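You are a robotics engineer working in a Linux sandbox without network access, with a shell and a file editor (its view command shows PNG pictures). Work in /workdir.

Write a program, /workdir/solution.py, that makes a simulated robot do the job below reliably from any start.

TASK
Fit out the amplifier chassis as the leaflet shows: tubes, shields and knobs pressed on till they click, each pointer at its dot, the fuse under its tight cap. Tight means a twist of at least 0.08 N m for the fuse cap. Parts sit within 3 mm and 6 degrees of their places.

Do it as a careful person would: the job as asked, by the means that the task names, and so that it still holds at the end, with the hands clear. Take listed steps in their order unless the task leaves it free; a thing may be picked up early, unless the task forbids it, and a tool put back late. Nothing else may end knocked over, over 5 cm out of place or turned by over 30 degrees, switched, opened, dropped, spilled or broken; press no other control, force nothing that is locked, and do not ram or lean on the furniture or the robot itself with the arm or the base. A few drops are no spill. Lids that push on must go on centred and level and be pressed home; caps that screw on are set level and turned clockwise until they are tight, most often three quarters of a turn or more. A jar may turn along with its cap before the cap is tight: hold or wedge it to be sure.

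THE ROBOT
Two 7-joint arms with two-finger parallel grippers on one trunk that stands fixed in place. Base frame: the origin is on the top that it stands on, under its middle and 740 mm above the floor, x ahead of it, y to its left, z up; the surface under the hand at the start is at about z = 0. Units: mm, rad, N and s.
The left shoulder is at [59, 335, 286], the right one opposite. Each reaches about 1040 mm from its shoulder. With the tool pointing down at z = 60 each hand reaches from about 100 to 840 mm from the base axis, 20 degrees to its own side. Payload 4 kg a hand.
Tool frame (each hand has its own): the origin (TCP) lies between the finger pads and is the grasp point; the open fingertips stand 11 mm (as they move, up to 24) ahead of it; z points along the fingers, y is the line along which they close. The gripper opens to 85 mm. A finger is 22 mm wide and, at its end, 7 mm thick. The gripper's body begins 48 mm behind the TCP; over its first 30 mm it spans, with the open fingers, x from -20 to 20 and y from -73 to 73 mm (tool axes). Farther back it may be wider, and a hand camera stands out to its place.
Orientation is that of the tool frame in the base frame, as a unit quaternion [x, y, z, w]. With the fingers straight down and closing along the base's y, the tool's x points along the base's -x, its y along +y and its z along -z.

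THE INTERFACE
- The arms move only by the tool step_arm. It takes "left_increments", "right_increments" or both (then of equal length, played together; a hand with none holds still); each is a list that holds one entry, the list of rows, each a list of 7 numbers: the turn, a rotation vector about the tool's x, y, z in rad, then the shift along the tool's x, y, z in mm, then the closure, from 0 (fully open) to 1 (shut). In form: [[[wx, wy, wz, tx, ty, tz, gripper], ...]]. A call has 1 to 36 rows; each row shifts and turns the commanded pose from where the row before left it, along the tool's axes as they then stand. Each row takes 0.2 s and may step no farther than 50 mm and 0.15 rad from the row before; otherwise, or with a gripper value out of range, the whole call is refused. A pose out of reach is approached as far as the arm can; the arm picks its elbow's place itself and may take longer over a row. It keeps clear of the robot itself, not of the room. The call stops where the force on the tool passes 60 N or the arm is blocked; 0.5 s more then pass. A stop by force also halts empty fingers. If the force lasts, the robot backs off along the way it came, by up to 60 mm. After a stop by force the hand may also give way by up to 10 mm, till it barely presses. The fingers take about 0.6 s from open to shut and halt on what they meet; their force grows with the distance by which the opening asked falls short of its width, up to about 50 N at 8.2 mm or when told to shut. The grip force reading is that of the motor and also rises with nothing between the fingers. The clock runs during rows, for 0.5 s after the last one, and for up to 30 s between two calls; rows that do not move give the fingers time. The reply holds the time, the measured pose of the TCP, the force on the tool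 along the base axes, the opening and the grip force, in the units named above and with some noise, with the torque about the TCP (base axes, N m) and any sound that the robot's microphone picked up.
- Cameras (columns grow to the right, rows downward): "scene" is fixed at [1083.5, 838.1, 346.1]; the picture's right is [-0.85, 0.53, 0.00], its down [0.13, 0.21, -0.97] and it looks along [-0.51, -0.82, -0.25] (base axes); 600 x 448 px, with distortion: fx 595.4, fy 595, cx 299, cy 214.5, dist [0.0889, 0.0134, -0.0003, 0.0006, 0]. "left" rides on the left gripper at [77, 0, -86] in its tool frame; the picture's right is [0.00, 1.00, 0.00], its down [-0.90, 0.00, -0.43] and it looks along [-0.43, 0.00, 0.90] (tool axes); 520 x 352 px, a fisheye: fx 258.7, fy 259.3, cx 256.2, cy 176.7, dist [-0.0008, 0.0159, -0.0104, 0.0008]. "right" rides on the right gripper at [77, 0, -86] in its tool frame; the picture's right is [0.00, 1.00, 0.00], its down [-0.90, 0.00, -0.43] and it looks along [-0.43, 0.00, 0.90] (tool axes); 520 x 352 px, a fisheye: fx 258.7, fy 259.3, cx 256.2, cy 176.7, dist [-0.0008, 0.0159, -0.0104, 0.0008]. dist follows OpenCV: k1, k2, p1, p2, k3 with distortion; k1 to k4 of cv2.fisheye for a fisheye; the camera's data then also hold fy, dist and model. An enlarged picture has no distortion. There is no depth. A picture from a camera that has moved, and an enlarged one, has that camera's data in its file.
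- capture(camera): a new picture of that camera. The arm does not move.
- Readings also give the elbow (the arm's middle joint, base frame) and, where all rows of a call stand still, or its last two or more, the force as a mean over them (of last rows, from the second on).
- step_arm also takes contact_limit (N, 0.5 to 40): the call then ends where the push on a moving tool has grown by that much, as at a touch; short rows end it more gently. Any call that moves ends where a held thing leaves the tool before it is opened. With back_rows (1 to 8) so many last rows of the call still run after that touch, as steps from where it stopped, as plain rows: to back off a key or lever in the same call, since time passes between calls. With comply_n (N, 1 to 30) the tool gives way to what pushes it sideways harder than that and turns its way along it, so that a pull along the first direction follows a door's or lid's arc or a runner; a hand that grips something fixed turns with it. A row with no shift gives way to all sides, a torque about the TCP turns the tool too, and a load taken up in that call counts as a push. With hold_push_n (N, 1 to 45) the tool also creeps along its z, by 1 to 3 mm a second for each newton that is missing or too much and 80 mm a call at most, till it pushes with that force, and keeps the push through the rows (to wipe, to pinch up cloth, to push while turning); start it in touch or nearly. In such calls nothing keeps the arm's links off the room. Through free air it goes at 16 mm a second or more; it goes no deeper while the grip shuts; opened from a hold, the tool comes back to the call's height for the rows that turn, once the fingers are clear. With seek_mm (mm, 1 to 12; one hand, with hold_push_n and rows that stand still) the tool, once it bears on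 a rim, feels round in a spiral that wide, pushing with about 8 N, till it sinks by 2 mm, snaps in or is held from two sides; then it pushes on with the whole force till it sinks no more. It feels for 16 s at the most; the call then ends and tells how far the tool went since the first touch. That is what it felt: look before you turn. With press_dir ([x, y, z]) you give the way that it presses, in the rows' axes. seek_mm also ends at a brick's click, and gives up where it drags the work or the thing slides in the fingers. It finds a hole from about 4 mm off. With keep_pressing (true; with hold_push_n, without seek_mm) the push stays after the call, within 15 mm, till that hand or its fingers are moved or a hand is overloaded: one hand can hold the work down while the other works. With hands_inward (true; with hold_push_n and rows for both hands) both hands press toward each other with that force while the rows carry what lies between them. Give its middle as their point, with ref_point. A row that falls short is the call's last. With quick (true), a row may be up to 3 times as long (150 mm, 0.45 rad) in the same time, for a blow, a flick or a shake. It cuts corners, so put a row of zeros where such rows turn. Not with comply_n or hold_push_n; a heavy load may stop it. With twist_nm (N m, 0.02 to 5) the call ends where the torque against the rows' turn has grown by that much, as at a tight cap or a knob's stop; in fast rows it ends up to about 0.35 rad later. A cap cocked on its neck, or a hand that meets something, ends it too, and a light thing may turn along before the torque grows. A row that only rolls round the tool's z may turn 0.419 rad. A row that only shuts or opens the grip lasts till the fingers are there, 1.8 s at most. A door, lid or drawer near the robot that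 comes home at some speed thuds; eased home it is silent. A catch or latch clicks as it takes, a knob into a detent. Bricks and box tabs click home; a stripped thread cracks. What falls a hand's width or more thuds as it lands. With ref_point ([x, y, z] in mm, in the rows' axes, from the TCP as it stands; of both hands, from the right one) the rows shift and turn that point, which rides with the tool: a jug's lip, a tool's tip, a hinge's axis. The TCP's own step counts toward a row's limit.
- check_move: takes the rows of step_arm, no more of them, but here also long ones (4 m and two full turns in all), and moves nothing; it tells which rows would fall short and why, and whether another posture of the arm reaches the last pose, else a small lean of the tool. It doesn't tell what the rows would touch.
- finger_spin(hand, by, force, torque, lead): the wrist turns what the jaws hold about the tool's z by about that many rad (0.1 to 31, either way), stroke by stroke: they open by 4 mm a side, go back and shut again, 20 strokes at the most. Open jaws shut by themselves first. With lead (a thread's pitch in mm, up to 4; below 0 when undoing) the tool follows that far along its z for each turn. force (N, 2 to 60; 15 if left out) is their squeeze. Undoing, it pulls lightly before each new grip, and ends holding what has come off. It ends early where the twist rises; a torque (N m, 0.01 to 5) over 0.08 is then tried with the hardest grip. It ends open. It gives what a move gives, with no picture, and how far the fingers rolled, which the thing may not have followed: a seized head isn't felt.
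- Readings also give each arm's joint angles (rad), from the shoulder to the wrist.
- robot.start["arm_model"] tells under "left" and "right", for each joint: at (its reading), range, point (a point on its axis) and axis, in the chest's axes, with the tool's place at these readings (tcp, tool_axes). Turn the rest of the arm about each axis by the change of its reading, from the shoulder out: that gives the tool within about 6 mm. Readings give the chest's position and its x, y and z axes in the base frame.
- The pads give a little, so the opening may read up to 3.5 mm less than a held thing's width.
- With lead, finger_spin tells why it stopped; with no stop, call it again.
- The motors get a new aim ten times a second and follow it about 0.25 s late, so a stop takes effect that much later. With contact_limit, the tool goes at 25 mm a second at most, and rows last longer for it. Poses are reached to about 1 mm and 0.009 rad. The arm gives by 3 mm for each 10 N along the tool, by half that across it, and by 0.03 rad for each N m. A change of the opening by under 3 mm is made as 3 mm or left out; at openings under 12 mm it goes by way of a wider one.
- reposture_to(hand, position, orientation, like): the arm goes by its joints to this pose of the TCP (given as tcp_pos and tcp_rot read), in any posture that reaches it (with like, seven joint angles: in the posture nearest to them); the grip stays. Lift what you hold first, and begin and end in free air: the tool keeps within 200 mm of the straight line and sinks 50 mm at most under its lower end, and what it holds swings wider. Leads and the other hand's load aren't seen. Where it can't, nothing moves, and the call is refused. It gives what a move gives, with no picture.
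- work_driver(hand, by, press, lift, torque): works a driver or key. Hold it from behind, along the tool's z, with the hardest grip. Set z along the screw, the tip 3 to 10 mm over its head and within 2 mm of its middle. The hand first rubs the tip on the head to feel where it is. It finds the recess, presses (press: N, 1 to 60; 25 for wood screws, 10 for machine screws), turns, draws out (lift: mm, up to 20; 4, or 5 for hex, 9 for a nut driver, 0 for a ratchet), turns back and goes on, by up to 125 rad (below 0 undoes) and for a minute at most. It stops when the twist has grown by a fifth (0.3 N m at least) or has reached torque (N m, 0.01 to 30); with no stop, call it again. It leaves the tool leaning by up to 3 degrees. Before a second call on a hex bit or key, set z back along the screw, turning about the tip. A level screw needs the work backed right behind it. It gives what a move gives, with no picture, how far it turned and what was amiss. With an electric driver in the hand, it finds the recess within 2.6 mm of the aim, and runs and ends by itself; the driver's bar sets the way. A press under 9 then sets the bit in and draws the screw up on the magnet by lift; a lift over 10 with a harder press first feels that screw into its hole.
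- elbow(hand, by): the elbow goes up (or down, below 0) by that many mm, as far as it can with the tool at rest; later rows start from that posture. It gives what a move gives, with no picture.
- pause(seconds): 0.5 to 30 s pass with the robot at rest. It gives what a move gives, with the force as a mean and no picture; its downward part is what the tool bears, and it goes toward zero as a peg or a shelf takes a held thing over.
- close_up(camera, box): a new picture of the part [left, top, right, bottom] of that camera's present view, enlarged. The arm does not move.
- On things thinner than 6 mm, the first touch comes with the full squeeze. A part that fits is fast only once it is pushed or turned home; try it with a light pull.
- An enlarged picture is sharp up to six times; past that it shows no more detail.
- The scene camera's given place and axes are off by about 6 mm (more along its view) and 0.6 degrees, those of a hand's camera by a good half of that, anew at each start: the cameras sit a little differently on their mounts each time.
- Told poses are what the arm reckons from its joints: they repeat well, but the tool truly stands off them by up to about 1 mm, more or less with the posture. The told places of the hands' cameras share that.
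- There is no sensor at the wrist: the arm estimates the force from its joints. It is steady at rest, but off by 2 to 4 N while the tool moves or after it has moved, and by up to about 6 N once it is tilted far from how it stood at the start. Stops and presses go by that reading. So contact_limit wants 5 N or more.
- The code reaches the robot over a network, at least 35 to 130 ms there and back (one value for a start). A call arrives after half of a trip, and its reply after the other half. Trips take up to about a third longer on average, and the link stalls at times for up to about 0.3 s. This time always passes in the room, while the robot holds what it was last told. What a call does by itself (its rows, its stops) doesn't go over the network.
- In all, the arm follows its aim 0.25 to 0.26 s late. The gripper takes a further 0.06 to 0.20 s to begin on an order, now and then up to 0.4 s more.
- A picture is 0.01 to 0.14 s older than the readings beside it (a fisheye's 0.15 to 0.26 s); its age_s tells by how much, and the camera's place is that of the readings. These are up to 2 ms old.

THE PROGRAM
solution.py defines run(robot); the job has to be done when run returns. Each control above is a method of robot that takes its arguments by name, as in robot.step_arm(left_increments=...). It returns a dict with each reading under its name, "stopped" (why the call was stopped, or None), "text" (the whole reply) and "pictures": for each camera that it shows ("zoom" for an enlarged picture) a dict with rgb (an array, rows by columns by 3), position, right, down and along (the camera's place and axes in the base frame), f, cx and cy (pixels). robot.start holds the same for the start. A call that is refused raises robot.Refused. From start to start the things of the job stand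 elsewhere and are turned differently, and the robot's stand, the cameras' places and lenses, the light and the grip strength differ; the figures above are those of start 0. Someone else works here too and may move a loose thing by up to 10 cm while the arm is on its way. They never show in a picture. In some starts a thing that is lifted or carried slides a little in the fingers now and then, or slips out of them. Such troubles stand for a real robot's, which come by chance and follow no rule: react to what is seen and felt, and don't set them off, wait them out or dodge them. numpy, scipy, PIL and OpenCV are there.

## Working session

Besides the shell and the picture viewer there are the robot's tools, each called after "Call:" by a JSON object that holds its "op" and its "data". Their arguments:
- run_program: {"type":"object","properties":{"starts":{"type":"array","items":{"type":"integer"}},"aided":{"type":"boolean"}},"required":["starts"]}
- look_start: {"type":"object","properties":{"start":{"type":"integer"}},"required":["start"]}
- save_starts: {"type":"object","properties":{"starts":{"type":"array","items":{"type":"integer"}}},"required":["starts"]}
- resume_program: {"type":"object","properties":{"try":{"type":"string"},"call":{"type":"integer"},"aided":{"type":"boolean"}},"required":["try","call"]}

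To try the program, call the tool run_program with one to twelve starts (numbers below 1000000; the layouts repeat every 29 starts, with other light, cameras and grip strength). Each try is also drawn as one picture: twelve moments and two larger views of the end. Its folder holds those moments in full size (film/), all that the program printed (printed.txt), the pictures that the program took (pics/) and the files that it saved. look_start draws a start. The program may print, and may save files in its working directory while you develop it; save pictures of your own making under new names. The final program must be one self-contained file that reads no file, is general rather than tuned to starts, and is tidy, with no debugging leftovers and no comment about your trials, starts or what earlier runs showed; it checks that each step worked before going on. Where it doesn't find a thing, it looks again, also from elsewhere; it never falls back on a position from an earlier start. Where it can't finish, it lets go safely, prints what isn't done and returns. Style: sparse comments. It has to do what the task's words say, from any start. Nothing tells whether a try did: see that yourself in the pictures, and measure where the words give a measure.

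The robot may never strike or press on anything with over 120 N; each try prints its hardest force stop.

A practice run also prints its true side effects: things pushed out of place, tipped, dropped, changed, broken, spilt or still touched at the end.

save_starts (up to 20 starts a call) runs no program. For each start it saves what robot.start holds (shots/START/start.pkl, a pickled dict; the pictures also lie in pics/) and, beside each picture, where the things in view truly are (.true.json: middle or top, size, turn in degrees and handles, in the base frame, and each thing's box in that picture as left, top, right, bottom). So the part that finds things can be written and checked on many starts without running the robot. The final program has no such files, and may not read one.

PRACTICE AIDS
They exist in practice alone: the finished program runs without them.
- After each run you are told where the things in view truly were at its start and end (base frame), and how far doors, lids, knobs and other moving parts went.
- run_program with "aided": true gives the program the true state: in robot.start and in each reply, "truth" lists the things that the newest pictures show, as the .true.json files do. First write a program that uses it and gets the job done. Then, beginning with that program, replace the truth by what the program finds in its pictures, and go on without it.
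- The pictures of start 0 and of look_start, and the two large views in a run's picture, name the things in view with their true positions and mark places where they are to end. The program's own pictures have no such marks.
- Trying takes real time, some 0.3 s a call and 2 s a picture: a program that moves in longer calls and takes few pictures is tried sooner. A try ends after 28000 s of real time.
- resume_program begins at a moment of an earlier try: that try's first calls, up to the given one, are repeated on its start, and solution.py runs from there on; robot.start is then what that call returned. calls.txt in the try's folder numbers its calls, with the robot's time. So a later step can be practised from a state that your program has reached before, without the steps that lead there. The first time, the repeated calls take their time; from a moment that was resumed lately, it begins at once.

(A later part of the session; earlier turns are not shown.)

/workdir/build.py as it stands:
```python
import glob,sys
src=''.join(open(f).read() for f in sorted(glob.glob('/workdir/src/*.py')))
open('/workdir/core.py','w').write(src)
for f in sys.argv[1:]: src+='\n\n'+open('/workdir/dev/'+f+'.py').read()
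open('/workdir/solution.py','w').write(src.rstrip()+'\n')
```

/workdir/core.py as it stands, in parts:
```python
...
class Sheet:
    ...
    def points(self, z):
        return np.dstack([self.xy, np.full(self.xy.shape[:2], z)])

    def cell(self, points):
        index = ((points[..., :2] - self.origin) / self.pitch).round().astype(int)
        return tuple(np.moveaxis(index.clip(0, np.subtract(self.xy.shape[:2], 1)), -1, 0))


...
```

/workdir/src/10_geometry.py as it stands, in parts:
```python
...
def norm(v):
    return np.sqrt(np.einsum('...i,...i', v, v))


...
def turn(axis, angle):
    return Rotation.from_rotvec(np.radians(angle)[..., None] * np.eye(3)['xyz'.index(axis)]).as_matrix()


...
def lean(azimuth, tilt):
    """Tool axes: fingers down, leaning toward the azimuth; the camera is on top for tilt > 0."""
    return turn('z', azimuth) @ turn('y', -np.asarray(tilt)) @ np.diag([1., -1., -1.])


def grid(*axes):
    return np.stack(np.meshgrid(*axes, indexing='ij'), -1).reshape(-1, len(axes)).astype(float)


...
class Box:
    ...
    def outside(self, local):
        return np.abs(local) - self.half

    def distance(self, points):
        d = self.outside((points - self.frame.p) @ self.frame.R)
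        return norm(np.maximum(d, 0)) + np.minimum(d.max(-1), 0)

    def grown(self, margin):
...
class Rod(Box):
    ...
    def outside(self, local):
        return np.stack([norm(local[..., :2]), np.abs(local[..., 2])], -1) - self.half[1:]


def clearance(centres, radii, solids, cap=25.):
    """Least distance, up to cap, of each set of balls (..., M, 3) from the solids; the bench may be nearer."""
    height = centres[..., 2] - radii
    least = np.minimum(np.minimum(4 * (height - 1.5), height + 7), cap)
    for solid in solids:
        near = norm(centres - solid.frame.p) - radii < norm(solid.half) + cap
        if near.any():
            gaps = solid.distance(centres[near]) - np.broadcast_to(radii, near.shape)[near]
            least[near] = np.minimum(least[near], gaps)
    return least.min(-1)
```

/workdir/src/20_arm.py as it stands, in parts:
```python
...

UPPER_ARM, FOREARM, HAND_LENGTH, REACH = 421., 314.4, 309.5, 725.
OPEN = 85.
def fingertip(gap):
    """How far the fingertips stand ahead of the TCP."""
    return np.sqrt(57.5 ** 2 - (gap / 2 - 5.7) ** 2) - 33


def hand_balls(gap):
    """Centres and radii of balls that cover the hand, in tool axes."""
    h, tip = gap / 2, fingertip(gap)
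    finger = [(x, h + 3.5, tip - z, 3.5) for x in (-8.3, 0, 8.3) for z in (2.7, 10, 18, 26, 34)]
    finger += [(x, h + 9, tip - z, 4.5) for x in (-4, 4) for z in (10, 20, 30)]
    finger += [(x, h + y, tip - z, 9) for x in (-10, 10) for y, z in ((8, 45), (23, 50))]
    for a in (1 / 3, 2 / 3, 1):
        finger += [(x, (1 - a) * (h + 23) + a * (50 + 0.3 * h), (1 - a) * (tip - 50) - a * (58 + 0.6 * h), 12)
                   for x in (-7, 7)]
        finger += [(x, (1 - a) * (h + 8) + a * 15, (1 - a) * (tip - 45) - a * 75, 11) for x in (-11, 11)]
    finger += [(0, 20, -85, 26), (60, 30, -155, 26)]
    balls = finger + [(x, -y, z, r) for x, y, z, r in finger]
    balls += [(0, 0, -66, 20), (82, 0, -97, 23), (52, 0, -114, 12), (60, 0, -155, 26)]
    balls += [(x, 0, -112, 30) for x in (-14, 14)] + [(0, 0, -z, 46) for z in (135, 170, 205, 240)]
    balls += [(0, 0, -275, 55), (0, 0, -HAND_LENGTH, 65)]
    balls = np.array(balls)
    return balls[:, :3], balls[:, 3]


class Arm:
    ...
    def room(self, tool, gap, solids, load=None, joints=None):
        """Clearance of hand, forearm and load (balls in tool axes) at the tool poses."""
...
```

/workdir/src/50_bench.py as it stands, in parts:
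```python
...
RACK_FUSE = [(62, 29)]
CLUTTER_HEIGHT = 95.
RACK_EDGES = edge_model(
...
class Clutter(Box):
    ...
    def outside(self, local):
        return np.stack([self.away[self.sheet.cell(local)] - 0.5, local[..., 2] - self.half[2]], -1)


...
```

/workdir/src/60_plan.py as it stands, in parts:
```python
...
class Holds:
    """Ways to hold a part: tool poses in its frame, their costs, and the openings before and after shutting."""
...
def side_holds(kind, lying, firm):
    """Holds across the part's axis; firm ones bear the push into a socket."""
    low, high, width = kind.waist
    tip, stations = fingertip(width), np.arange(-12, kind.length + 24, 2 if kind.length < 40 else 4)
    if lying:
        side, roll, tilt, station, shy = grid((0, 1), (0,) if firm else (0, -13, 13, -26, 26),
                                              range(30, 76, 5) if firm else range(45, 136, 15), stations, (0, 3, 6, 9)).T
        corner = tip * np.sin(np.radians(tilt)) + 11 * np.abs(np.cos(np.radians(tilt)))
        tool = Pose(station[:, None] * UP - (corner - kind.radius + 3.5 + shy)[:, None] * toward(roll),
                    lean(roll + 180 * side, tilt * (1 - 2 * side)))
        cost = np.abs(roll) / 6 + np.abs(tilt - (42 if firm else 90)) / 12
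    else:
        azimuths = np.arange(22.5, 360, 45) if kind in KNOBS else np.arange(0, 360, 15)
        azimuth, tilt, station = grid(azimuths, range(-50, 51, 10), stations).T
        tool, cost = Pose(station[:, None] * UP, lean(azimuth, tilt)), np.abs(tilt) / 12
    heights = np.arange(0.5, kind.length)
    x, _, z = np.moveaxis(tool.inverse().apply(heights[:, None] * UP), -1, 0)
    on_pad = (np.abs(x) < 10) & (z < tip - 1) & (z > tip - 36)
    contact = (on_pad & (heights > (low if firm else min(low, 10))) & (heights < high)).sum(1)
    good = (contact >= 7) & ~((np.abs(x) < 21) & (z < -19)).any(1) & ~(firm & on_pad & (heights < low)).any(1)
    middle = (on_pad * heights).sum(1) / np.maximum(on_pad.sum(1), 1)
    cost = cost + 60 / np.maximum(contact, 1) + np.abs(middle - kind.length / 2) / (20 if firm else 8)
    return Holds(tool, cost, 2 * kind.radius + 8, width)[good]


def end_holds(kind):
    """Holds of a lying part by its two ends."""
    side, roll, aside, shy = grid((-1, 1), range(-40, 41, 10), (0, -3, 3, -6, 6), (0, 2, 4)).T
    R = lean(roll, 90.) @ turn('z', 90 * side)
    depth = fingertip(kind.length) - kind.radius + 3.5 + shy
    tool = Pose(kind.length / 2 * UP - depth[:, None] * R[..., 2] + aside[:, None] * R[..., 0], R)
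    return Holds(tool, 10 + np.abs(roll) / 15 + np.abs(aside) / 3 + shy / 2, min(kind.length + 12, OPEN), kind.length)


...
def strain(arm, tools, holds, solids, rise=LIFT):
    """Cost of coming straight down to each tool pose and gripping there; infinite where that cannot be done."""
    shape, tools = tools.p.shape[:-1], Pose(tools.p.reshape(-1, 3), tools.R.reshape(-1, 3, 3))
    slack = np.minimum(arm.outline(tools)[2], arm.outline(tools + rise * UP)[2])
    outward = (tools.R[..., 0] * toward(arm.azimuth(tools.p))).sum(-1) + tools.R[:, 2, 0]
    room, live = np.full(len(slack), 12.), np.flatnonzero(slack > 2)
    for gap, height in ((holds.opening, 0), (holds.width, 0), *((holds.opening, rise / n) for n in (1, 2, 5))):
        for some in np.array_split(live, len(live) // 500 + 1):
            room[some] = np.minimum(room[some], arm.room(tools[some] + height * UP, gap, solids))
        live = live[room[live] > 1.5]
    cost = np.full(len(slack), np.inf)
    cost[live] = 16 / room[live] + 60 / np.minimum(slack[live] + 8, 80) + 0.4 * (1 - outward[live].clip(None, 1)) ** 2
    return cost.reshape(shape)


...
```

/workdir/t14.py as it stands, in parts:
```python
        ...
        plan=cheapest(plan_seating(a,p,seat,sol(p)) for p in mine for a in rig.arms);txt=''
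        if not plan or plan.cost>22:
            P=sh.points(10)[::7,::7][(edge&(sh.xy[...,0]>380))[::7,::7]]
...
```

```bash
cd /workdir && python3 - <<'E'
p='/workdir/src/10_geometry.py';s=open(p).read()
a=s.index('    for solid in solids:\n        near =')
s=s[:a]+'''    sets = centres.reshape(-1, *centres.shape[-2:])
    low, high = sets.min(0, initial=1e9), sets.max(0, initial=-1e9)
    for solid in solids:
        extent = np.abs(solid.frame.R) @ solid.half
        near = norm(np.maximum(np.maximum(low - solid.frame.p, solid.frame.p - high) - extent, 0)) < radii + cap
        if near.any():
            least[..., near] = np.minimum(least[..., near], solid.distance(centres[..., near, :]) - radii[near])
    return least.min(-1)


'''
s=s.replace("def clearance(centres, radii, solids, cap=25.)","def clearance(centres, radii, solids, cap=20.)")
s=s.replace('''        d = self.outside((points - self.frame.p) @ self.frame.R)
        return norm(np.maximum(d, 0)) + np.minimum(d.max(-1), 0)
''','''        d = self.outside(self.frame.R.T @ (points - self.frame.p).reshape(-1, 3).T)
        return (np.sqrt((np.maximum(d, 0) ** 2).sum(0)) + np.minimum(d.max(0), 0)).reshape(points.shape[:-1])
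''')
s=s.replace("        return np.abs(local) - self.half\n","        return np.abs(local) - self.half[:, None]\n")
s=s.replace("        return np.stack([norm(local[..., :2]), np.abs(local[..., 2])], -1) - self.half[1:]\n","        return np.array([np.hypot(*local[:2]), np.abs(local[2])]) - self.half[1:, None]\n")
open(p,'w').write(s)
p='/workdir/src/50_bench.py';s=open(p).read()
s=s.replace("        return np.stack([self.away[self.sheet.cell(local)] - 0.5, local[..., 2] - self.half[2]], -1)","        return np.array([self.away[self.sheet.cell(local.T)] - 0.5, local[2] - self.half[2]])")
s=s.replace("CLUTTER_HEIGHT = 95.","CLUTTER_HEIGHT = 85.")
open(p,'w').write(s)
p='/workdir/src/20_arm.py';s=open(p).read()
s=s.replace("309.5, 725.","309.5, 728.").replace("def hand_balls(gap):","@cache\ndef hand_balls(gap):")
open(p,'w').write(s)
p='/workdir/src/60_plan.py';s=open(p).read()
s=s.replace('''    tip, stations = fingertip(width), np.arange(-12, kind.length + 24, 2 if kind.length < 40 else 4)
''','''    tip, stations = fingertip(width), np.arange(-12, kind.length + 24, 2 if kind.length < 40 else 4 if firm else 6)
''')
s=s.replace('''grid((0, 1), (0,) if firm else (0, -13, 13, -26, 26),
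                                              range(30, 76, 5) if firm else range(45, 136, 15), stations, (0, 3, 6, 9)).T''','''(
            grid((0, 1), [0], range(30, 76, 5), stations, (0, 3, 6)) if firm else
            grid((0, 1), (0, -12, 12, -20, 20, -27, 27), range(45, 136, 15), stations, (0, 2, 4, 6, 8, 10))).T''')
s=s.replace('''    side, roll, aside, shy = grid((-1, 1), range(-40, 41, 10), (0, -3, 3, -6, 6), (0, 2, 4)).T
    R = lean(roll, 90.) @ turn('z', 90 * side)
''','''    side, roll, pitch, skew, aside, shy = grid((-1, 1), range(-36, 37, 9), (0, -6, 6), (0, -7, 7), range(-6, 7, 2), (0, 3)).T
    R = lean(roll, 90 + pitch) @ turn('z', 90 * side + skew)
''')
s=s.replace("10 + np.abs(roll) / 15 + np.abs(aside) / 3 + shy / 2, min(kind.length + 12, OPEN), kind.length)","cost, min(kind.length + 12, OPEN), kind.length)")
s=s.replace("    return Holds(tool, cost, min(","    cost = 14 + np.abs(roll) / 15 + (np.abs(pitch) + np.abs(skew)) / 4 + np.abs(aside) / 3 + shy / 2\n    return Holds(tool, cost, min(")
s=s.replace("def end_holds","@cache\ndef end_holds")
s=s.replace("live = live[room[live] > 1.5]","live = live[room[live] > 0.5]")
s=s.replace("    cost = cost + 60 / np.maximum(contact, 1)","    bite = tip - np.where(on_pad, z, tip).min(1)\n    cost = cost + 60 / np.maximum(contact, 1) + 15 / np.maximum(bite, 1)")
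open(p,'w').write(s)
E
python3 build.py; sed -i 's/plan.cost>22/plan.cost>24/' t14.py; export OMP_NUM_THREADS=1 OPENBLAS_NUM_THREADS=1; (timeout 570 python3 t14.py $(seq 0 14) > v/a.txt 2>&1 & timeout 570 python3 t14.py $(seq 15 28) > v/b.txt 2>&1; wait); cat v/a.txt v/b.txt
```

```text
0 rre0/7 rpo_-45/10 [rS23]rpo_40/11 rpr10/8 rpr10/8 [rE37]rpr_-35/17 ltu_45/13 ltu_-45/14 [lS23]ltu_45/14 rfu10/16 lfu20/14 lre20/13 lbl10/13 lbl10/12 lcr10/12 13s
1 lre0/7 lpo0/8 [lS20]lpo_-40/10 lpr0/7 lpr0/8 [lS31]lpr_-35/14 ltu_-35/14 [lS23]ltu_-35/13 [lS23]ltu_-35/13 lfu10/15 lfu20/14 lre10/13 lbl10/12 lbl20/18 lcr0/14 20s
2 rre0/8 lpo_-40/9 [rS23]rpo_50/12 rpr10/8 rpr10/9 [rS26]lpr_-30/15 ltu_60/16 [lS22]ltu_45/13 [lS23]ltu_45/14 rfu10/15 lfu20/14 lre20/13 lbl10/13 lbl0/18 lcr10/13 25s
3 lre0/7 [lS20]lpo_-35/9 [lS23]lpo_-40/10 lpr0/7 lpr0/7 [lS26]lpr_-35/14 ltu10/11 ltu_55/21 [lS23]ltu_-30/13 lfu0/14 lfu30/17 lre10/13 [lS25]lbl0/11 [lS34]lbl0/11 lcr0/11 27s
4 rre0/8 [rS23]lpo_45/9 [rS30]lpo_-40/10 rpr20/9 rpr20/10 [rE49]lpr_-30/19 ltu10/10 ltu10/10 [lS25]ltu_45/14 rfu20/16 lfu20/14 lre20/13 lbl10/15 lbl20/19 [lS24]lcr10/12 17s
5 rre0/7 [rS39]lpo_-35/10 [lS46]lpo_45/11 rpr0/8 rpr_-40/22 [rE45]rpr_-35/16 ltu10/10 ltu_50/13 [lS25]ltu_45/14 rfu0/15 lfu20/14 lre20/13 lbl10/13 lbl10/13 lcr10/12 16s
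6 lre0/8 [lS20]lpo_-35/9 [lS21]lpo_-40/10 lpr0/8 lpr0/8 [rE36]lpr_-30/14 ltu_-35/13 [lS23]ltu_-35/13 [lS26]ltu_-35/13 lfu10/15 lfu30/17 lre20/15 lbl0/12 [lS34]lbl0/11 lcr10/12 29s
7 [lS35]lre_45/10 [rS20]rpo_50/10 [rS22]rpo_50/12 rpr20/10 rpr30/15 [rS31]lpr_-35/23 ltu_-30/17 rtu_-30/19 [lS23]ltu_45/14 rfu20/16 lfu20/15 lre20/18 lbl20/19 lbl20/18 lcr10/17 19s
8 [lS28]lre_-45/10 [lS19]lpo_55/10 [lS34]lpo_-45/11 lpr0/8 lpr_-40/21 [lE40]lpr_-30/14 ltu_-45/14 [lS23]ltu_-35/13 [lS24]ltu_-35/13 lfu10/15 lfu30/17 lre20/13 lbl10/12 [lS29]lbl0/11 lcr0/12 29s
9 lre0/8 lpo0/8 lpo_-35/13 lpr0/8 lpr0/8 [rE41]lpr_-30/14 ltu0/9 ltu0/10 [lS23]ltu_-35/13 lfu10/15 lfu20/14 lre10/12 lbl0/11 [lS25]lbl0/11 [lS23]lcr0/11 24s
10 rre0/8 rpo0/8 [lS27]lpo_-40/10 rpr0/7 rpr10/8 [rS31]rpr_-35/15 ltu_-30/13 ltu_-30/14 [lS23]ltu_45/14 rfu0/15 lfu10/13 lre10/13 lbl10/12 [lS25]lbl0/12 lcr0/11 21s
11 [rS31]lre_45/9 [lS23]lpo_-35/10 [rS32]rpo_-30/11 rpr20/9 [rE44]lpr_-35/16 [rE48]lpr_-30/19 rtu_-30/16 [lS26]ltu_55/17 [lS24]ltu_-40/16 rfu20/16 lfu20/14 lre20/13 lbl20/19 [lS24]lbl10/13 lcr10/12 38s
12 [lS30]lre_-35/10 [rS21]rpo_-40/10 [rS22]lpo_-40/10 rpr10/8 rpr10/9 rpr20/11 rtu_-30/16 [lS22]ltu_45/13 [lS24]ltu_45/14 rfu10/15 lfu20/16 lre20/16 lbl20/18 [lS25]lbl10/13 lcr10/12 39s
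13 lre0/8 [lS22]lpo_-35/9 [lS52]lpo_-40/10 lpr0/7 lpr0/8 [lS29]lpr_-35/14 ltu_-60/16 [lS22]ltu_-30/13 [lS24]ltu_-35/13 lfu10/15 lfu30/19 lre10/12 lbl10/14 lbl-10/16 lcr10/12 26s
14 rre_75/21 [lS19]lpo_-35/10 [rS32]lpo_-40/10 rpr20/9 rpr20/10 [rE49]lpr_-30/19 rtu_-60/22 [lS26]ltu_-35/19 [lS34]ltu_40/15 rfu20/16 lfu20/14 lre20/13 [lS27]lbl10/14 [lS26]lbl10/13 lcr10/15 37s
15 lre_60/13 lpo0/8 [rS21]lpo_-40/10 lpr0/7 lpr0/7 lpr_-35/16 ltu0/9 ltu10/11 [lS25]ltu_-35/13 lfu0/14 lfu20/14 lre0/11 lbl10/12 lbl20/19 lcr0/12 9s
16 rre0/8 rpo10/9 [rS20]lpo_-40/10 rpr10/9 rpr20/10 rpr20/12 [lS26]rtu_-30/15 ltu_-55/18 [lS25]ltu_-30/15 rfu10/16 lfu20/15 lre20/17 lbl20/18 lbl10/16 lcr10/13 26s
17 [rS23]lre_-40/10 [rS20]lpo_-40/9 [rS22]lpo_-40/10 rpr10/9 [rS25]lpr_-30/13 [rE42]lpr_-30/17 ltu_-45/14 [lS23]ltu_-45/14 [lS26]ltu_45/14 rfu10/16 lfu20/14 lre20/13 lbl10/13 [lS25]lbl10/12 lcr10/12 37s
18 [rS24]rre_-40/10 rpo0/8 [rS22]lpo_-40/12 rpr0/8 rpr10/9 [rS29]rpr_-35/16 ltu10/10 ltu_45/15 [lS24]ltu_40/15 rfu0/15 lfu20/14 lre20/13 lbl10/13 [lS25]lbl10/12 lcr10/12 26s
19 lre0/8 lpo0/8 lpo_65/14 lpr0/8 lpr10/8 [lE40]lpr_-30/14 ltu0/9 ltu_-45/20 [lS23]ltu_-45/15 lfu10/16 lfu20/14 lre0/11 lbl10/13 lbl20/21 lcr0/12 11s
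20 rre0/8 rpo10/9 [rS21]lpo_-40/10 rpr10/8 [rE43]lpr_-30/13 [rE51]rpr_-45/23 [lS23]ltu_45/13 ltu_-65/21 [lS24]ltu_45/14 rfu10/16 lfu20/14 lre20/13 lbl10/12 lbl10/13 lcr10/12 41s
21 rre_-60/20 rpo0/8 [lS34]lpo_40/10 rpr10/8 rpr10/9 [rS38]rpr_45/23 ltu_45/17 ltu_-45/15 [lS23]ltu_45/14 rfu10/15 lfu20/15 lre20/15 lbl20/18 lbl10/17 lcr10/16 19s
22 rre_50/18 [rS27]rpo_-40/10 [lS31]lpo_40/10 rpr20/9 rpr20/10 [rE48]lpr_-30/19 ltu_50/17 ltu_55/17 [lS23]ltu_45/14 rfu20/16 lfu20/14 lre20/13 lbl10/15 [lS26]lbl10/13 lcr10/12 18s
23 [lE31]lre_45/10 lpo_60/11 NONE-powe[[685.0, 10.0]] lpr10/8 lpr10/8 [lS34]lpr_-30/19 ltu10/10 ltu10/11 [lS28]ltu_-35/15 lfu20/16 lfu30/17 lre20/13 lbl20/19 [lS33]lbl10/15 lcr20/18 12s
24 rre0/7 rpo0/8 [rS28]rpo_40/11 rpr0/8 rpr10/8 [rE36]rpr_-35/16 ltu0/10 ltu_-55/16 [lS24]ltu_45/14 rfu10/16 lfu20/14 [lS25]lre20/13 lbl10/13 [lS25]lbl10/12 lcr0/20 27s
25 [rS19]rre_45/10 rpo0/8 [rS22]rpo_-35/12 rpr10/8 rpr10/9 [rS34]rpr_45/22 ltu_-35/21 ltu_45/16 ltu_55/22 rfu10/15 lfu20/14 lre20/14 lbl10/17 lbl10/13 lcr10/13 15s
26 lre0/7 lpo_-50/11 [lS21]lpo_-35/10 lpr0/7 [lE39]lpr_-35/14 [rS45]lpr_-35/15 ltu_-35/13 ltu_-35/14 ltu_-50/16 lfu0/14 lfu20/14 lre10/12 lbl10/12 [lS25]lbl10/12 lcr0/16 17s
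27 lre_60/19 lpo0/8 [lS19]lpo_-40/10 lpr0/7 lpr0/7 [lS30]lpr_-35/16 ltu_-45/13 [lS23]ltu_-35/13 [lS23]ltu_-35/13 lfu0/14 lfu20/14 lre10/12 lbl20/19 [lS25]lbl0/11 lcr10/12 31s
28 lre0/7 lpo_65/12 [lS23]lpo_-40/10 lpr0/7 lpr0/7 [lS26]lpr_-35/14 ltu0/9 ltu0/10 [lS23]ltu_-30/13 lfu0/14 lfu20/15 lre10/14 lbl10/13 lbl0/15 lcr10/13 17s
```

```bash
cd /workdir && ls && wc -l src/*.py dev/*.py && cat src/10_geometry.py src/20_arm.py
```

```text
build.py
core.py
dev
ds
errs.pkl
fitch.py
kin.py
lib0.py
mont.py
off.py
ortho.py
pics
runs
shots
shown.py
showv.py
solution.py
src
start0
t1.py
t10.py
t11.py
t12.py
t13.py
t14.py
t15.py
t2.py
t3.py
t4.py
t5.py
t6.py
t7.py
t8.py
t9.py
tab.py
v
  143 src/10_geometry.py
  229 src/20_arm.py
  214 src/30_view.py
   75 src/40_chassis.py
  146 src/45_parts.py
  119 src/50_bench.py
  157 src/60_plan.py
   34 dev/hooks.py
   23 dev/phys.py
   32 dev/survey.py
 1172 total
"""Fits out the tube amplifier chassis. Lengths in mm, angles in degrees unless named rad."""
import copy
import itertools
from dataclasses import dataclass, replace
from functools import cache, cached_property

import cv2
import numpy as np
from scipy import ndimage
from scipy.optimize import least_squares
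from scipy.spatial.transform import Rotation

UP = np.array([0., 0., 1.])


class Trouble(Exception):
    """A step did not work out."""


# ---------------------------------------------------------------- geometry

def vec(*values):
    return np.array(values, float)


def norm(v):
    return np.sqrt(np.einsum('...i,...i', v, v))


def unit(v):
    return v / np.maximum(norm(v), 1e-9)[..., None]


def wrap(angle, period=360):
    return (angle + period / 2) % period - period / 2


def turn(axis, angle):
    return Rotation.from_rotvec(np.radians(angle)[..., None] * np.eye(3)['xyz'.index(axis)]).as_matrix()


def heading(v):
    return np.degrees(np.arctan2(v[..., 1], v[..., 0]))


def toward(angle):
    return turn('z', angle)[..., 0]


def lean(azimuth, tilt):
    """Tool axes: fingers down, leaning toward the azimuth; the camera is on top for tilt > 0."""
    return turn('z', azimuth) @ turn('y', -np.asarray(tilt)) @ np.diag([1., -1., -1.])


def grid(*axes):
    return np.stack(np.meshgrid(*axes, indexing='ij'), -1).reshape(-1, len(axes)).astype(float)


@dataclass
class Pose:
    """One frame, or a stack of them."""
    p: np.ndarray
    R: np.ndarray

    def __matmul__(self, other):
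        return Pose(self.p + (self.R @ other.p[..., None])[..., 0], self.R @ other.R)

    def __getitem__(self, index):
        return Pose(self.p[index], self.R[index])

    def __add__(self, shift):
        return Pose(self.p + shift, self.R)

    def __sub__(self, shift):
        return Pose(self.p - shift, self.R)

    def inverse(self):
        back = np.swapaxes(self.R, -1, -2)
        return Pose(-(back @ self.p[..., None])[..., 0], back)

    def apply(self, points):
        return points @ np.swapaxes(self.R, -1, -2) + self.p[..., None, :]

    def at(self, x, y, z):
        return self.p + self.R @ vec(x, y, z)

    @property
    def z(self):
        return self.R[..., 2]

    @property
    def yaw(self):
        return heading(self.R[..., 0])


def placed(x, y, yaw=0., z=0.):
    return Pose(vec(x, y, z), turn('z', yaw))


class Box:
    def __init__(self, frame, xs, ys, zs):
        low, high = np.sort(vec(xs, ys, zs)).T
        self.frame = Pose(frame.at(*(low + high) / 2), frame.R)
        self.half = (high - low) / 2

    def outside(self, local):
        return np.abs(local) - self.half[:, None]

    def distance(self, points):
        d = self.outside(self.frame.R.T @ (points - self.frame.p).reshape(-1, 3).T)
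        return (np.sqrt((np.maximum(d, 0) ** 2).sum(0)) + np.minimum(d.max(0), 0)).reshape(points.shape[:-1])

    def grown(self, margin):
        bigger = copy.copy(self)
        bigger.half = self.half + margin
        return bigger

    def corners(self):
        return self.frame.apply(grid(*[(-h, h) for h in self.half]))


class Rod(Box):
    def __init__(self, frame, radius, zs):
        super().__init__(frame, (-radius, radius), (-radius, radius), zs)

    def outside(self, local):
        return np.array([np.hypot(*local[:2]), np.abs(local[2])]) - self.half[1:, None]


def clearance(centres, radii, solids, cap=20.):
    """Least distance, up to cap, of each set of balls (..., M, 3) from the solids; the bench may be nearer."""
    height = centres[..., 2] - radii
    least = np.minimum(np.minimum(4 * (height - 1.5), height + 7), cap)
    sets = centres.reshape(-1, *centres.shape[-2:])
    low, high = sets.min(0, initial=1e9), sets.max(0, initial=-1e9)
    for solid in solids:
        extent = np.abs(solid.frame.R) @ solid.half
        near = norm(np.maximum(np.maximum(low - solid.frame.p, solid.frame.p - high) - extent, 0)) < radii + cap
        if near.any():
            least[..., near] = np.minimum(least[..., near], solid.distance(centres[..., near, :]) - radii[near])
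    return least.min(-1)


# ---------------------------------------------------------------- arms

UPPER_ARM, FOREARM, HAND_LENGTH, REACH = 421., 314.4, 309.5, 728.
OPEN = 85.


def fingertip(gap):
    """How far the fingertips stand ahead of the TCP."""
    return np.sqrt(57.5 ** 2 - (gap / 2 - 5.7) ** 2) - 33


@cache
def hand_balls(gap):
    """Centres and radii of balls that cover the hand, in tool axes."""
    h, tip = gap / 2, fingertip(gap)
    finger = [(x, h + 3.5, tip - z, 3.5) for x in (-8.3, 0, 8.3) for z in (2.7, 10, 18, 26, 34)]
    finger += [(x, h + 9, tip - z, 4.5) for x in (-4, 4) for z in (10, 20, 30)]
    finger += [(x, h + y, tip - z, 9) for x in (-10, 10) for y, z in ((8, 45), (23, 50))]
    for a in (1 / 3, 2 / 3, 1):
        finger += [(x, (1 - a) * (h + 23) + a * (50 + 0.3 * h), (1 - a) * (tip - 50) - a * (58 + 0.6 * h), 12)
                   for x in (-7, 7)]
        finger += [(x, (1 - a) * (h + 8) + a * 15, (1 - a) * (tip - 45) - a * 75, 11) for x in (-11, 11)]
    finger += [(0, 20, -85, 26), (60, 30, -155, 26)]
    balls = finger + [(x, -y, z, r) for x, y, z, r in finger]
    balls += [(0, 0, -66, 20), (82, 0, -97, 23), (52, 0, -114, 12), (60, 0, -155, 26)]
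    balls += [(x, 0, -112, 30) for x in (-14, 14)] + [(0, 0, -z, 46) for z in (135, 170, 205, 240)]
    balls += [(0, 0, -275, 55), (0, 0, -HAND_LENGTH, 65)]
    balls = np.array(balls)
    return balls[:, :3], balls[:, 3]


class Arm:
    def __init__(self, rig, side):
        self.rig, self.side = rig, side
        start = rig.robot.start
        model, chest = start['arm_model'][side], vec(*start['chest position'])
        self.zero, self.limits = vec(*model['at']), np.abs(model['range'])[:, 1]
        self.points, self.axes = model['point'] + chest, unit(np.array(model['axis']))
        self.tool = Pose(model['tcp'] + chest, Rotation.from_matrix(np.transpose(model['tool_axes'])).as_matrix())
        self.shoulder = vec(*self.points[0, :2], self.points[1, 2])
        self.aim, self.opening = self.pose, OPEN
        self.fisheye = start['pictures'][side]
        self.mount = self.pose.inverse() @ told_pose(self.fisheye)
        self.mount_error, self.bench_colour = np.zeros(6), None

    def reading(self, name):
        return np.array(self.rig.reply[f'{self.side}_{name}'], float)

    @property
    def pose(self):
        return Pose(self.reading('tcp_pos'), Rotation.from_quat(self.reading('tcp_rot')).as_matrix())

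    @property
    def camera(self):
        return self.mount @ nudge(self.mount_error)

    def azimuth(self, point):
        return heading(point - self.shoulder)

    def forward(self, q):
        """Tool pose, joint points and joint axes at the joint angles q (..., 7) in rad."""
        frame, points, axes = Pose(np.zeros(3), np.eye(3)), [], []
        for point, axis, angle in zip(self.points, self.axes, np.moveaxis(q - self.zero, -1, 0)):
            R = Rotation.from_rotvec(angle[..., None] * axis).as_matrix()
            frame = frame @ Pose(point - R @ point, R)
            points.append(frame.at(*point))
            axes.append(frame.R @ axis)
        return frame @ self.tool, np.stack(points, -2), np.stack(axes, -2)

    def outline(self, tool):
        """Wrist, raised elbow and spare reach for tool poses."""
        wrist = tool.p - HAND_LENGTH * tool.z
        span, along = norm(wrist - self.shoulder), unit(wrist - self.shoulder)
        cos = np.clip((UPPER_ARM ** 2 + span ** 2 - FOREARM ** 2) / (2 * UPPER_ARM * span), -1, 1)[..., None]
        elbow = self.shoulder + UPPER_ARM * (cos * along + np.sqrt(1 - cos ** 2) * unit(UP - along * along[..., 2:]))
        bend = np.arccos(np.clip((unit(wrist - elbow) * tool.z).sum(-1), -1, 1))
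        return wrist, elbow, np.minimum(np.minimum(REACH - span, span - 320), 300 * (self.limits[5] - 0.12 - bend))

    def solve(self, tool, spare=0.35):
        """Joint angles for a tool pose with the elbow high and the wrist off its stops, or None."""
        wrist, elbow, slack = self.outline(tool)
        if slack < 0:
            return None
        upper, along = unit(elbow - self.shoulder), unit(wrist - self.shoulder)
        q = np.zeros(7)
        q[0] = np.radians(self.azimuth(wrist)) * self.axes[0, 2]
        q[1] = np.arctan2(upper @ toward(self.azimuth(wrist)), upper[2])
        q[3] = max(np.arccos(np.clip(upper @ unit(wrist - elbow), -1, 1)), 0.3)
        straight, _, axes = self.forward(q)
        F = np.c_[np.cross(axes[5], axes[4]), axes[5], axes[4]]
        M = F.T @ tool.R @ straight.R.T @ F
        sign = 1 if M[0, 2] > -0.2 * abs(M[1, 2]) else -1
        q[4:] = (np.arctan2(sign * M[1, 2], sign * M[0, 2]), sign * np.arccos(np.clip(M[2, 2], -1, 1)),
                 np.arctan2(sign * M[2, 1], -sign * M[2, 0]) * np.sign(axes[6] @ axes[4]))
        for swivel in (0, 20, -20, 35, -35):
            normal = Rotation.from_rotvec(np.radians(swivel) * along).apply(unit(np.cross(UP, along)))
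            found = self.converge(q, tool, normal)
            if found is not None and (self.limits - np.abs(found) > [0.2, 0.1, 0.2, 0.1, 0.3, 0.1, spare]).all() \
                    and abs(found[5]) > 0.25 and found[3] > 0.2:
                return found
        return None

    def converge(self, q, tool, normal):
        for _ in range(25):
            now, points, axes = self.forward(q)
            error = np.r_[(tool.p - now.p) / 300, Rotation.from_matrix(tool.R @ now.R.T).as_rotvec(),
                          (points[1] - points[3]) @ normal / 300]
            if norm(error) < 1e-3:
                return wrap(q, 2 * np.pi)
            J = np.r_[np.cross(axes, now.p - points).T / 300, axes.T,
                      [np.cross(axes, points[3] - points) @ normal / 300 * (np.arange(7) < 3)]]
            step = np.linalg.solve(J.T @ J + 1e-5 * np.eye(7), J.T @ error)
            q = q + step / max(1, np.abs(step).max() / 0.4)
        return None

    def room(self, tool, gap, solids, load=None, joints=None):
        """Clearance of hand, forearm and load (balls in tool axes) at the tool poses."""
        centres, radii = hand_balls(gap)
        if load is not None:
            centres, radii = np.r_[centres, load[0]], np.r_[radii, load[1]]
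        wrist, elbow = joints or self.outline(tool)[:2]
        forearm = wrist[..., None, :] + np.linspace(0.15, 1, 7)[:, None] * (elbow - wrist)[..., None, :]
        return clearance(np.concatenate([tool.apply(centres), forearm], -2), np.r_[radii, [65] * 7], solids)

    def follow(self, poses, still=0, **options):
        """Sends the aim through the poses; True if it got to the end."""
        rows, closure = [], float(np.clip(1 - self.opening / OPEN, 0, 1))
        for pose in poses:
            step = self.aim.inverse() @ pose
            rows.append([*Rotation.from_matrix(step.R).as_rotvec().tolist(), *step.p.tolist(), closure])
            self.aim = pose
        rows += [[0.] * 6 + [closure]] * still
        for first in range(0, len(rows), 36):
            reply = self.rig.call('step_arm', **{f'{self.side}_increments': [rows[first:first + 36]]}, **options)
            if reply['stopped'] or 'as far as the arm can' in reply['text']:
                self.aim = self.pose
                return False
        return True

    def move(self, goal, step=20., still=0, **options):
        start = self.aim
        swing = Rotation.from_matrix(start.R.T @ goal.R).as_rotvec()
        count = int(max(norm(goal.p - start.p) / step, norm(swing) / 0.12)) + 1
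        return self.follow([Pose(start.p + a * (goal.p - start.p), start.R @ Rotation.from_rotvec(a * swing).as_matrix())
                            for a in np.arange(1, count + 1) / count], still, **options)

    def grip(self, gap):
        self.opening = gap
        self.follow([], still=1)
        return float(self.reading('finger_gap'))

    def swing_is_clear(self, a, b, solids, load):
        q = np.linspace(a, b, int(np.abs(b - a).max() / 0.03) + 3)
        tool, points, _ = self.forward(q)
        room = self.room(tool, float(self.reading('finger_gap')), solids, load, (points[:, 5], points[:, 3]))
        away = np.minimum(np.abs(q - a).max(1), np.abs(q - b).max(1))
        return (room >= np.minimum(min(room[0], room[-1]) - 2 + 60 * away, 18)).all()

    def raised(self, tool, height):
        """Joint angles at about that height over the pose, drawn in as far as the reach demands."""
        inward = -toward(self.azimuth(tool.p))
        for back in range(0, 300, 30):
            q = self.solve(tool + max(height - tool.p[2], 0) * UP + back * inward)
            if q is not None:
                return q
        return None

    def travel(self, goal, solids, load=None):
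        """Goes by the joints to the goal, over whatever is in the way."""
        start, end = self.reading('joint angles'), self.solve(goal)
        if end is None:
            raise Trouble('a pose is out of reach')
        for height in (0, 160, 220, 280, 350, 430):
            a, b = (self.raised(tool, height) if tool.p[2] < height else None for tool in (self.pose, goal))
            for via in ([a], [b], [a, b]):
                path = [start] + [q for q in via if q is not None] + [end]
                if all(self.swing_is_clear(*leg, solids, load) for leg in zip(path, path[1:])):
                    for leg in zip(path, path[1:]):
                        self.swing(*leg, goal if leg[1] is end else None)
                    return
        raise Trouble('no free way for the arm')

    def swing(self, a, b, goal=None):
        way = self.forward(np.linspace(a, b, 21))[0]
        bulge = norm(way.p - np.linspace(way.p[0], way.p[-1], 21)).max()
        if bulge > 150 or way.p[:, 2].min() < way.p[[0, -1], 2].min() - 35:
            self.swing(a, (a + b) / 2)
            self.swing((a + b) / 2, b, goal)
            return
        goal = goal or way[-1]
        reply = self.rig.call('reposture_to', hand=self.side, position=goal.p.tolist(),
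                              orientation=Rotation.from_matrix(goal.R).as_quat().tolist(), like=b.tolist())
        if reply['stopped'] or norm(self.pose.p - goal.p) > 5:
            self.aim = self.pose
            raise Trouble('the arm was held up on its way')
        self.aim = goal

    def look(self, centre=None, radius=None):
        """A picture from this hand: all of it, or enlarged to a ball round the centre."""
        if centre is None:
            return View(self.rig.call('capture', camera=self.side)['pictures'][self.side], self)
        eye = self.pose @ self.camera
        rim = centre + radius * vec((1, 0, 0), (-1, 0, 0), (0, 1, 0), (0, -1, 0)) @ eye.R.T
        pixels = project(self.fisheye, eye, rim)
        size = self.fisheye['rgb'].shape[1::-1]
        low = np.clip(pixels.min(0), 0, np.subtract(size, 40))
        box = np.r_[low, np.clip(pixels.max(0), low + 40, size)]
        return View(self.rig.call('close_up', camera=self.side, box=box.round().astype(int).tolist())['pictures']['zoom'],
                    self)


class Rig:
    """The robot, its latest readings and what it has heard."""

    def __init__(self, robot):
        self.robot, self.reply, self.sounds = robot, robot.start, []
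        self.arms = [Arm(self, 'left'), Arm(self, 'right')]

    def call(self, name, **arguments):
        try:
            reply = getattr(self.robot, name)(**arguments)
        except self.robot.Refused as refusal:
            raise Trouble(f'{name} was refused: {refusal}') from None
        if 'left_tcp_pos' in reply:
            self.reply = reply
        self.sounds += [line for line in reply['text'].splitlines() if line.startswith('heard')]
        return reply
```

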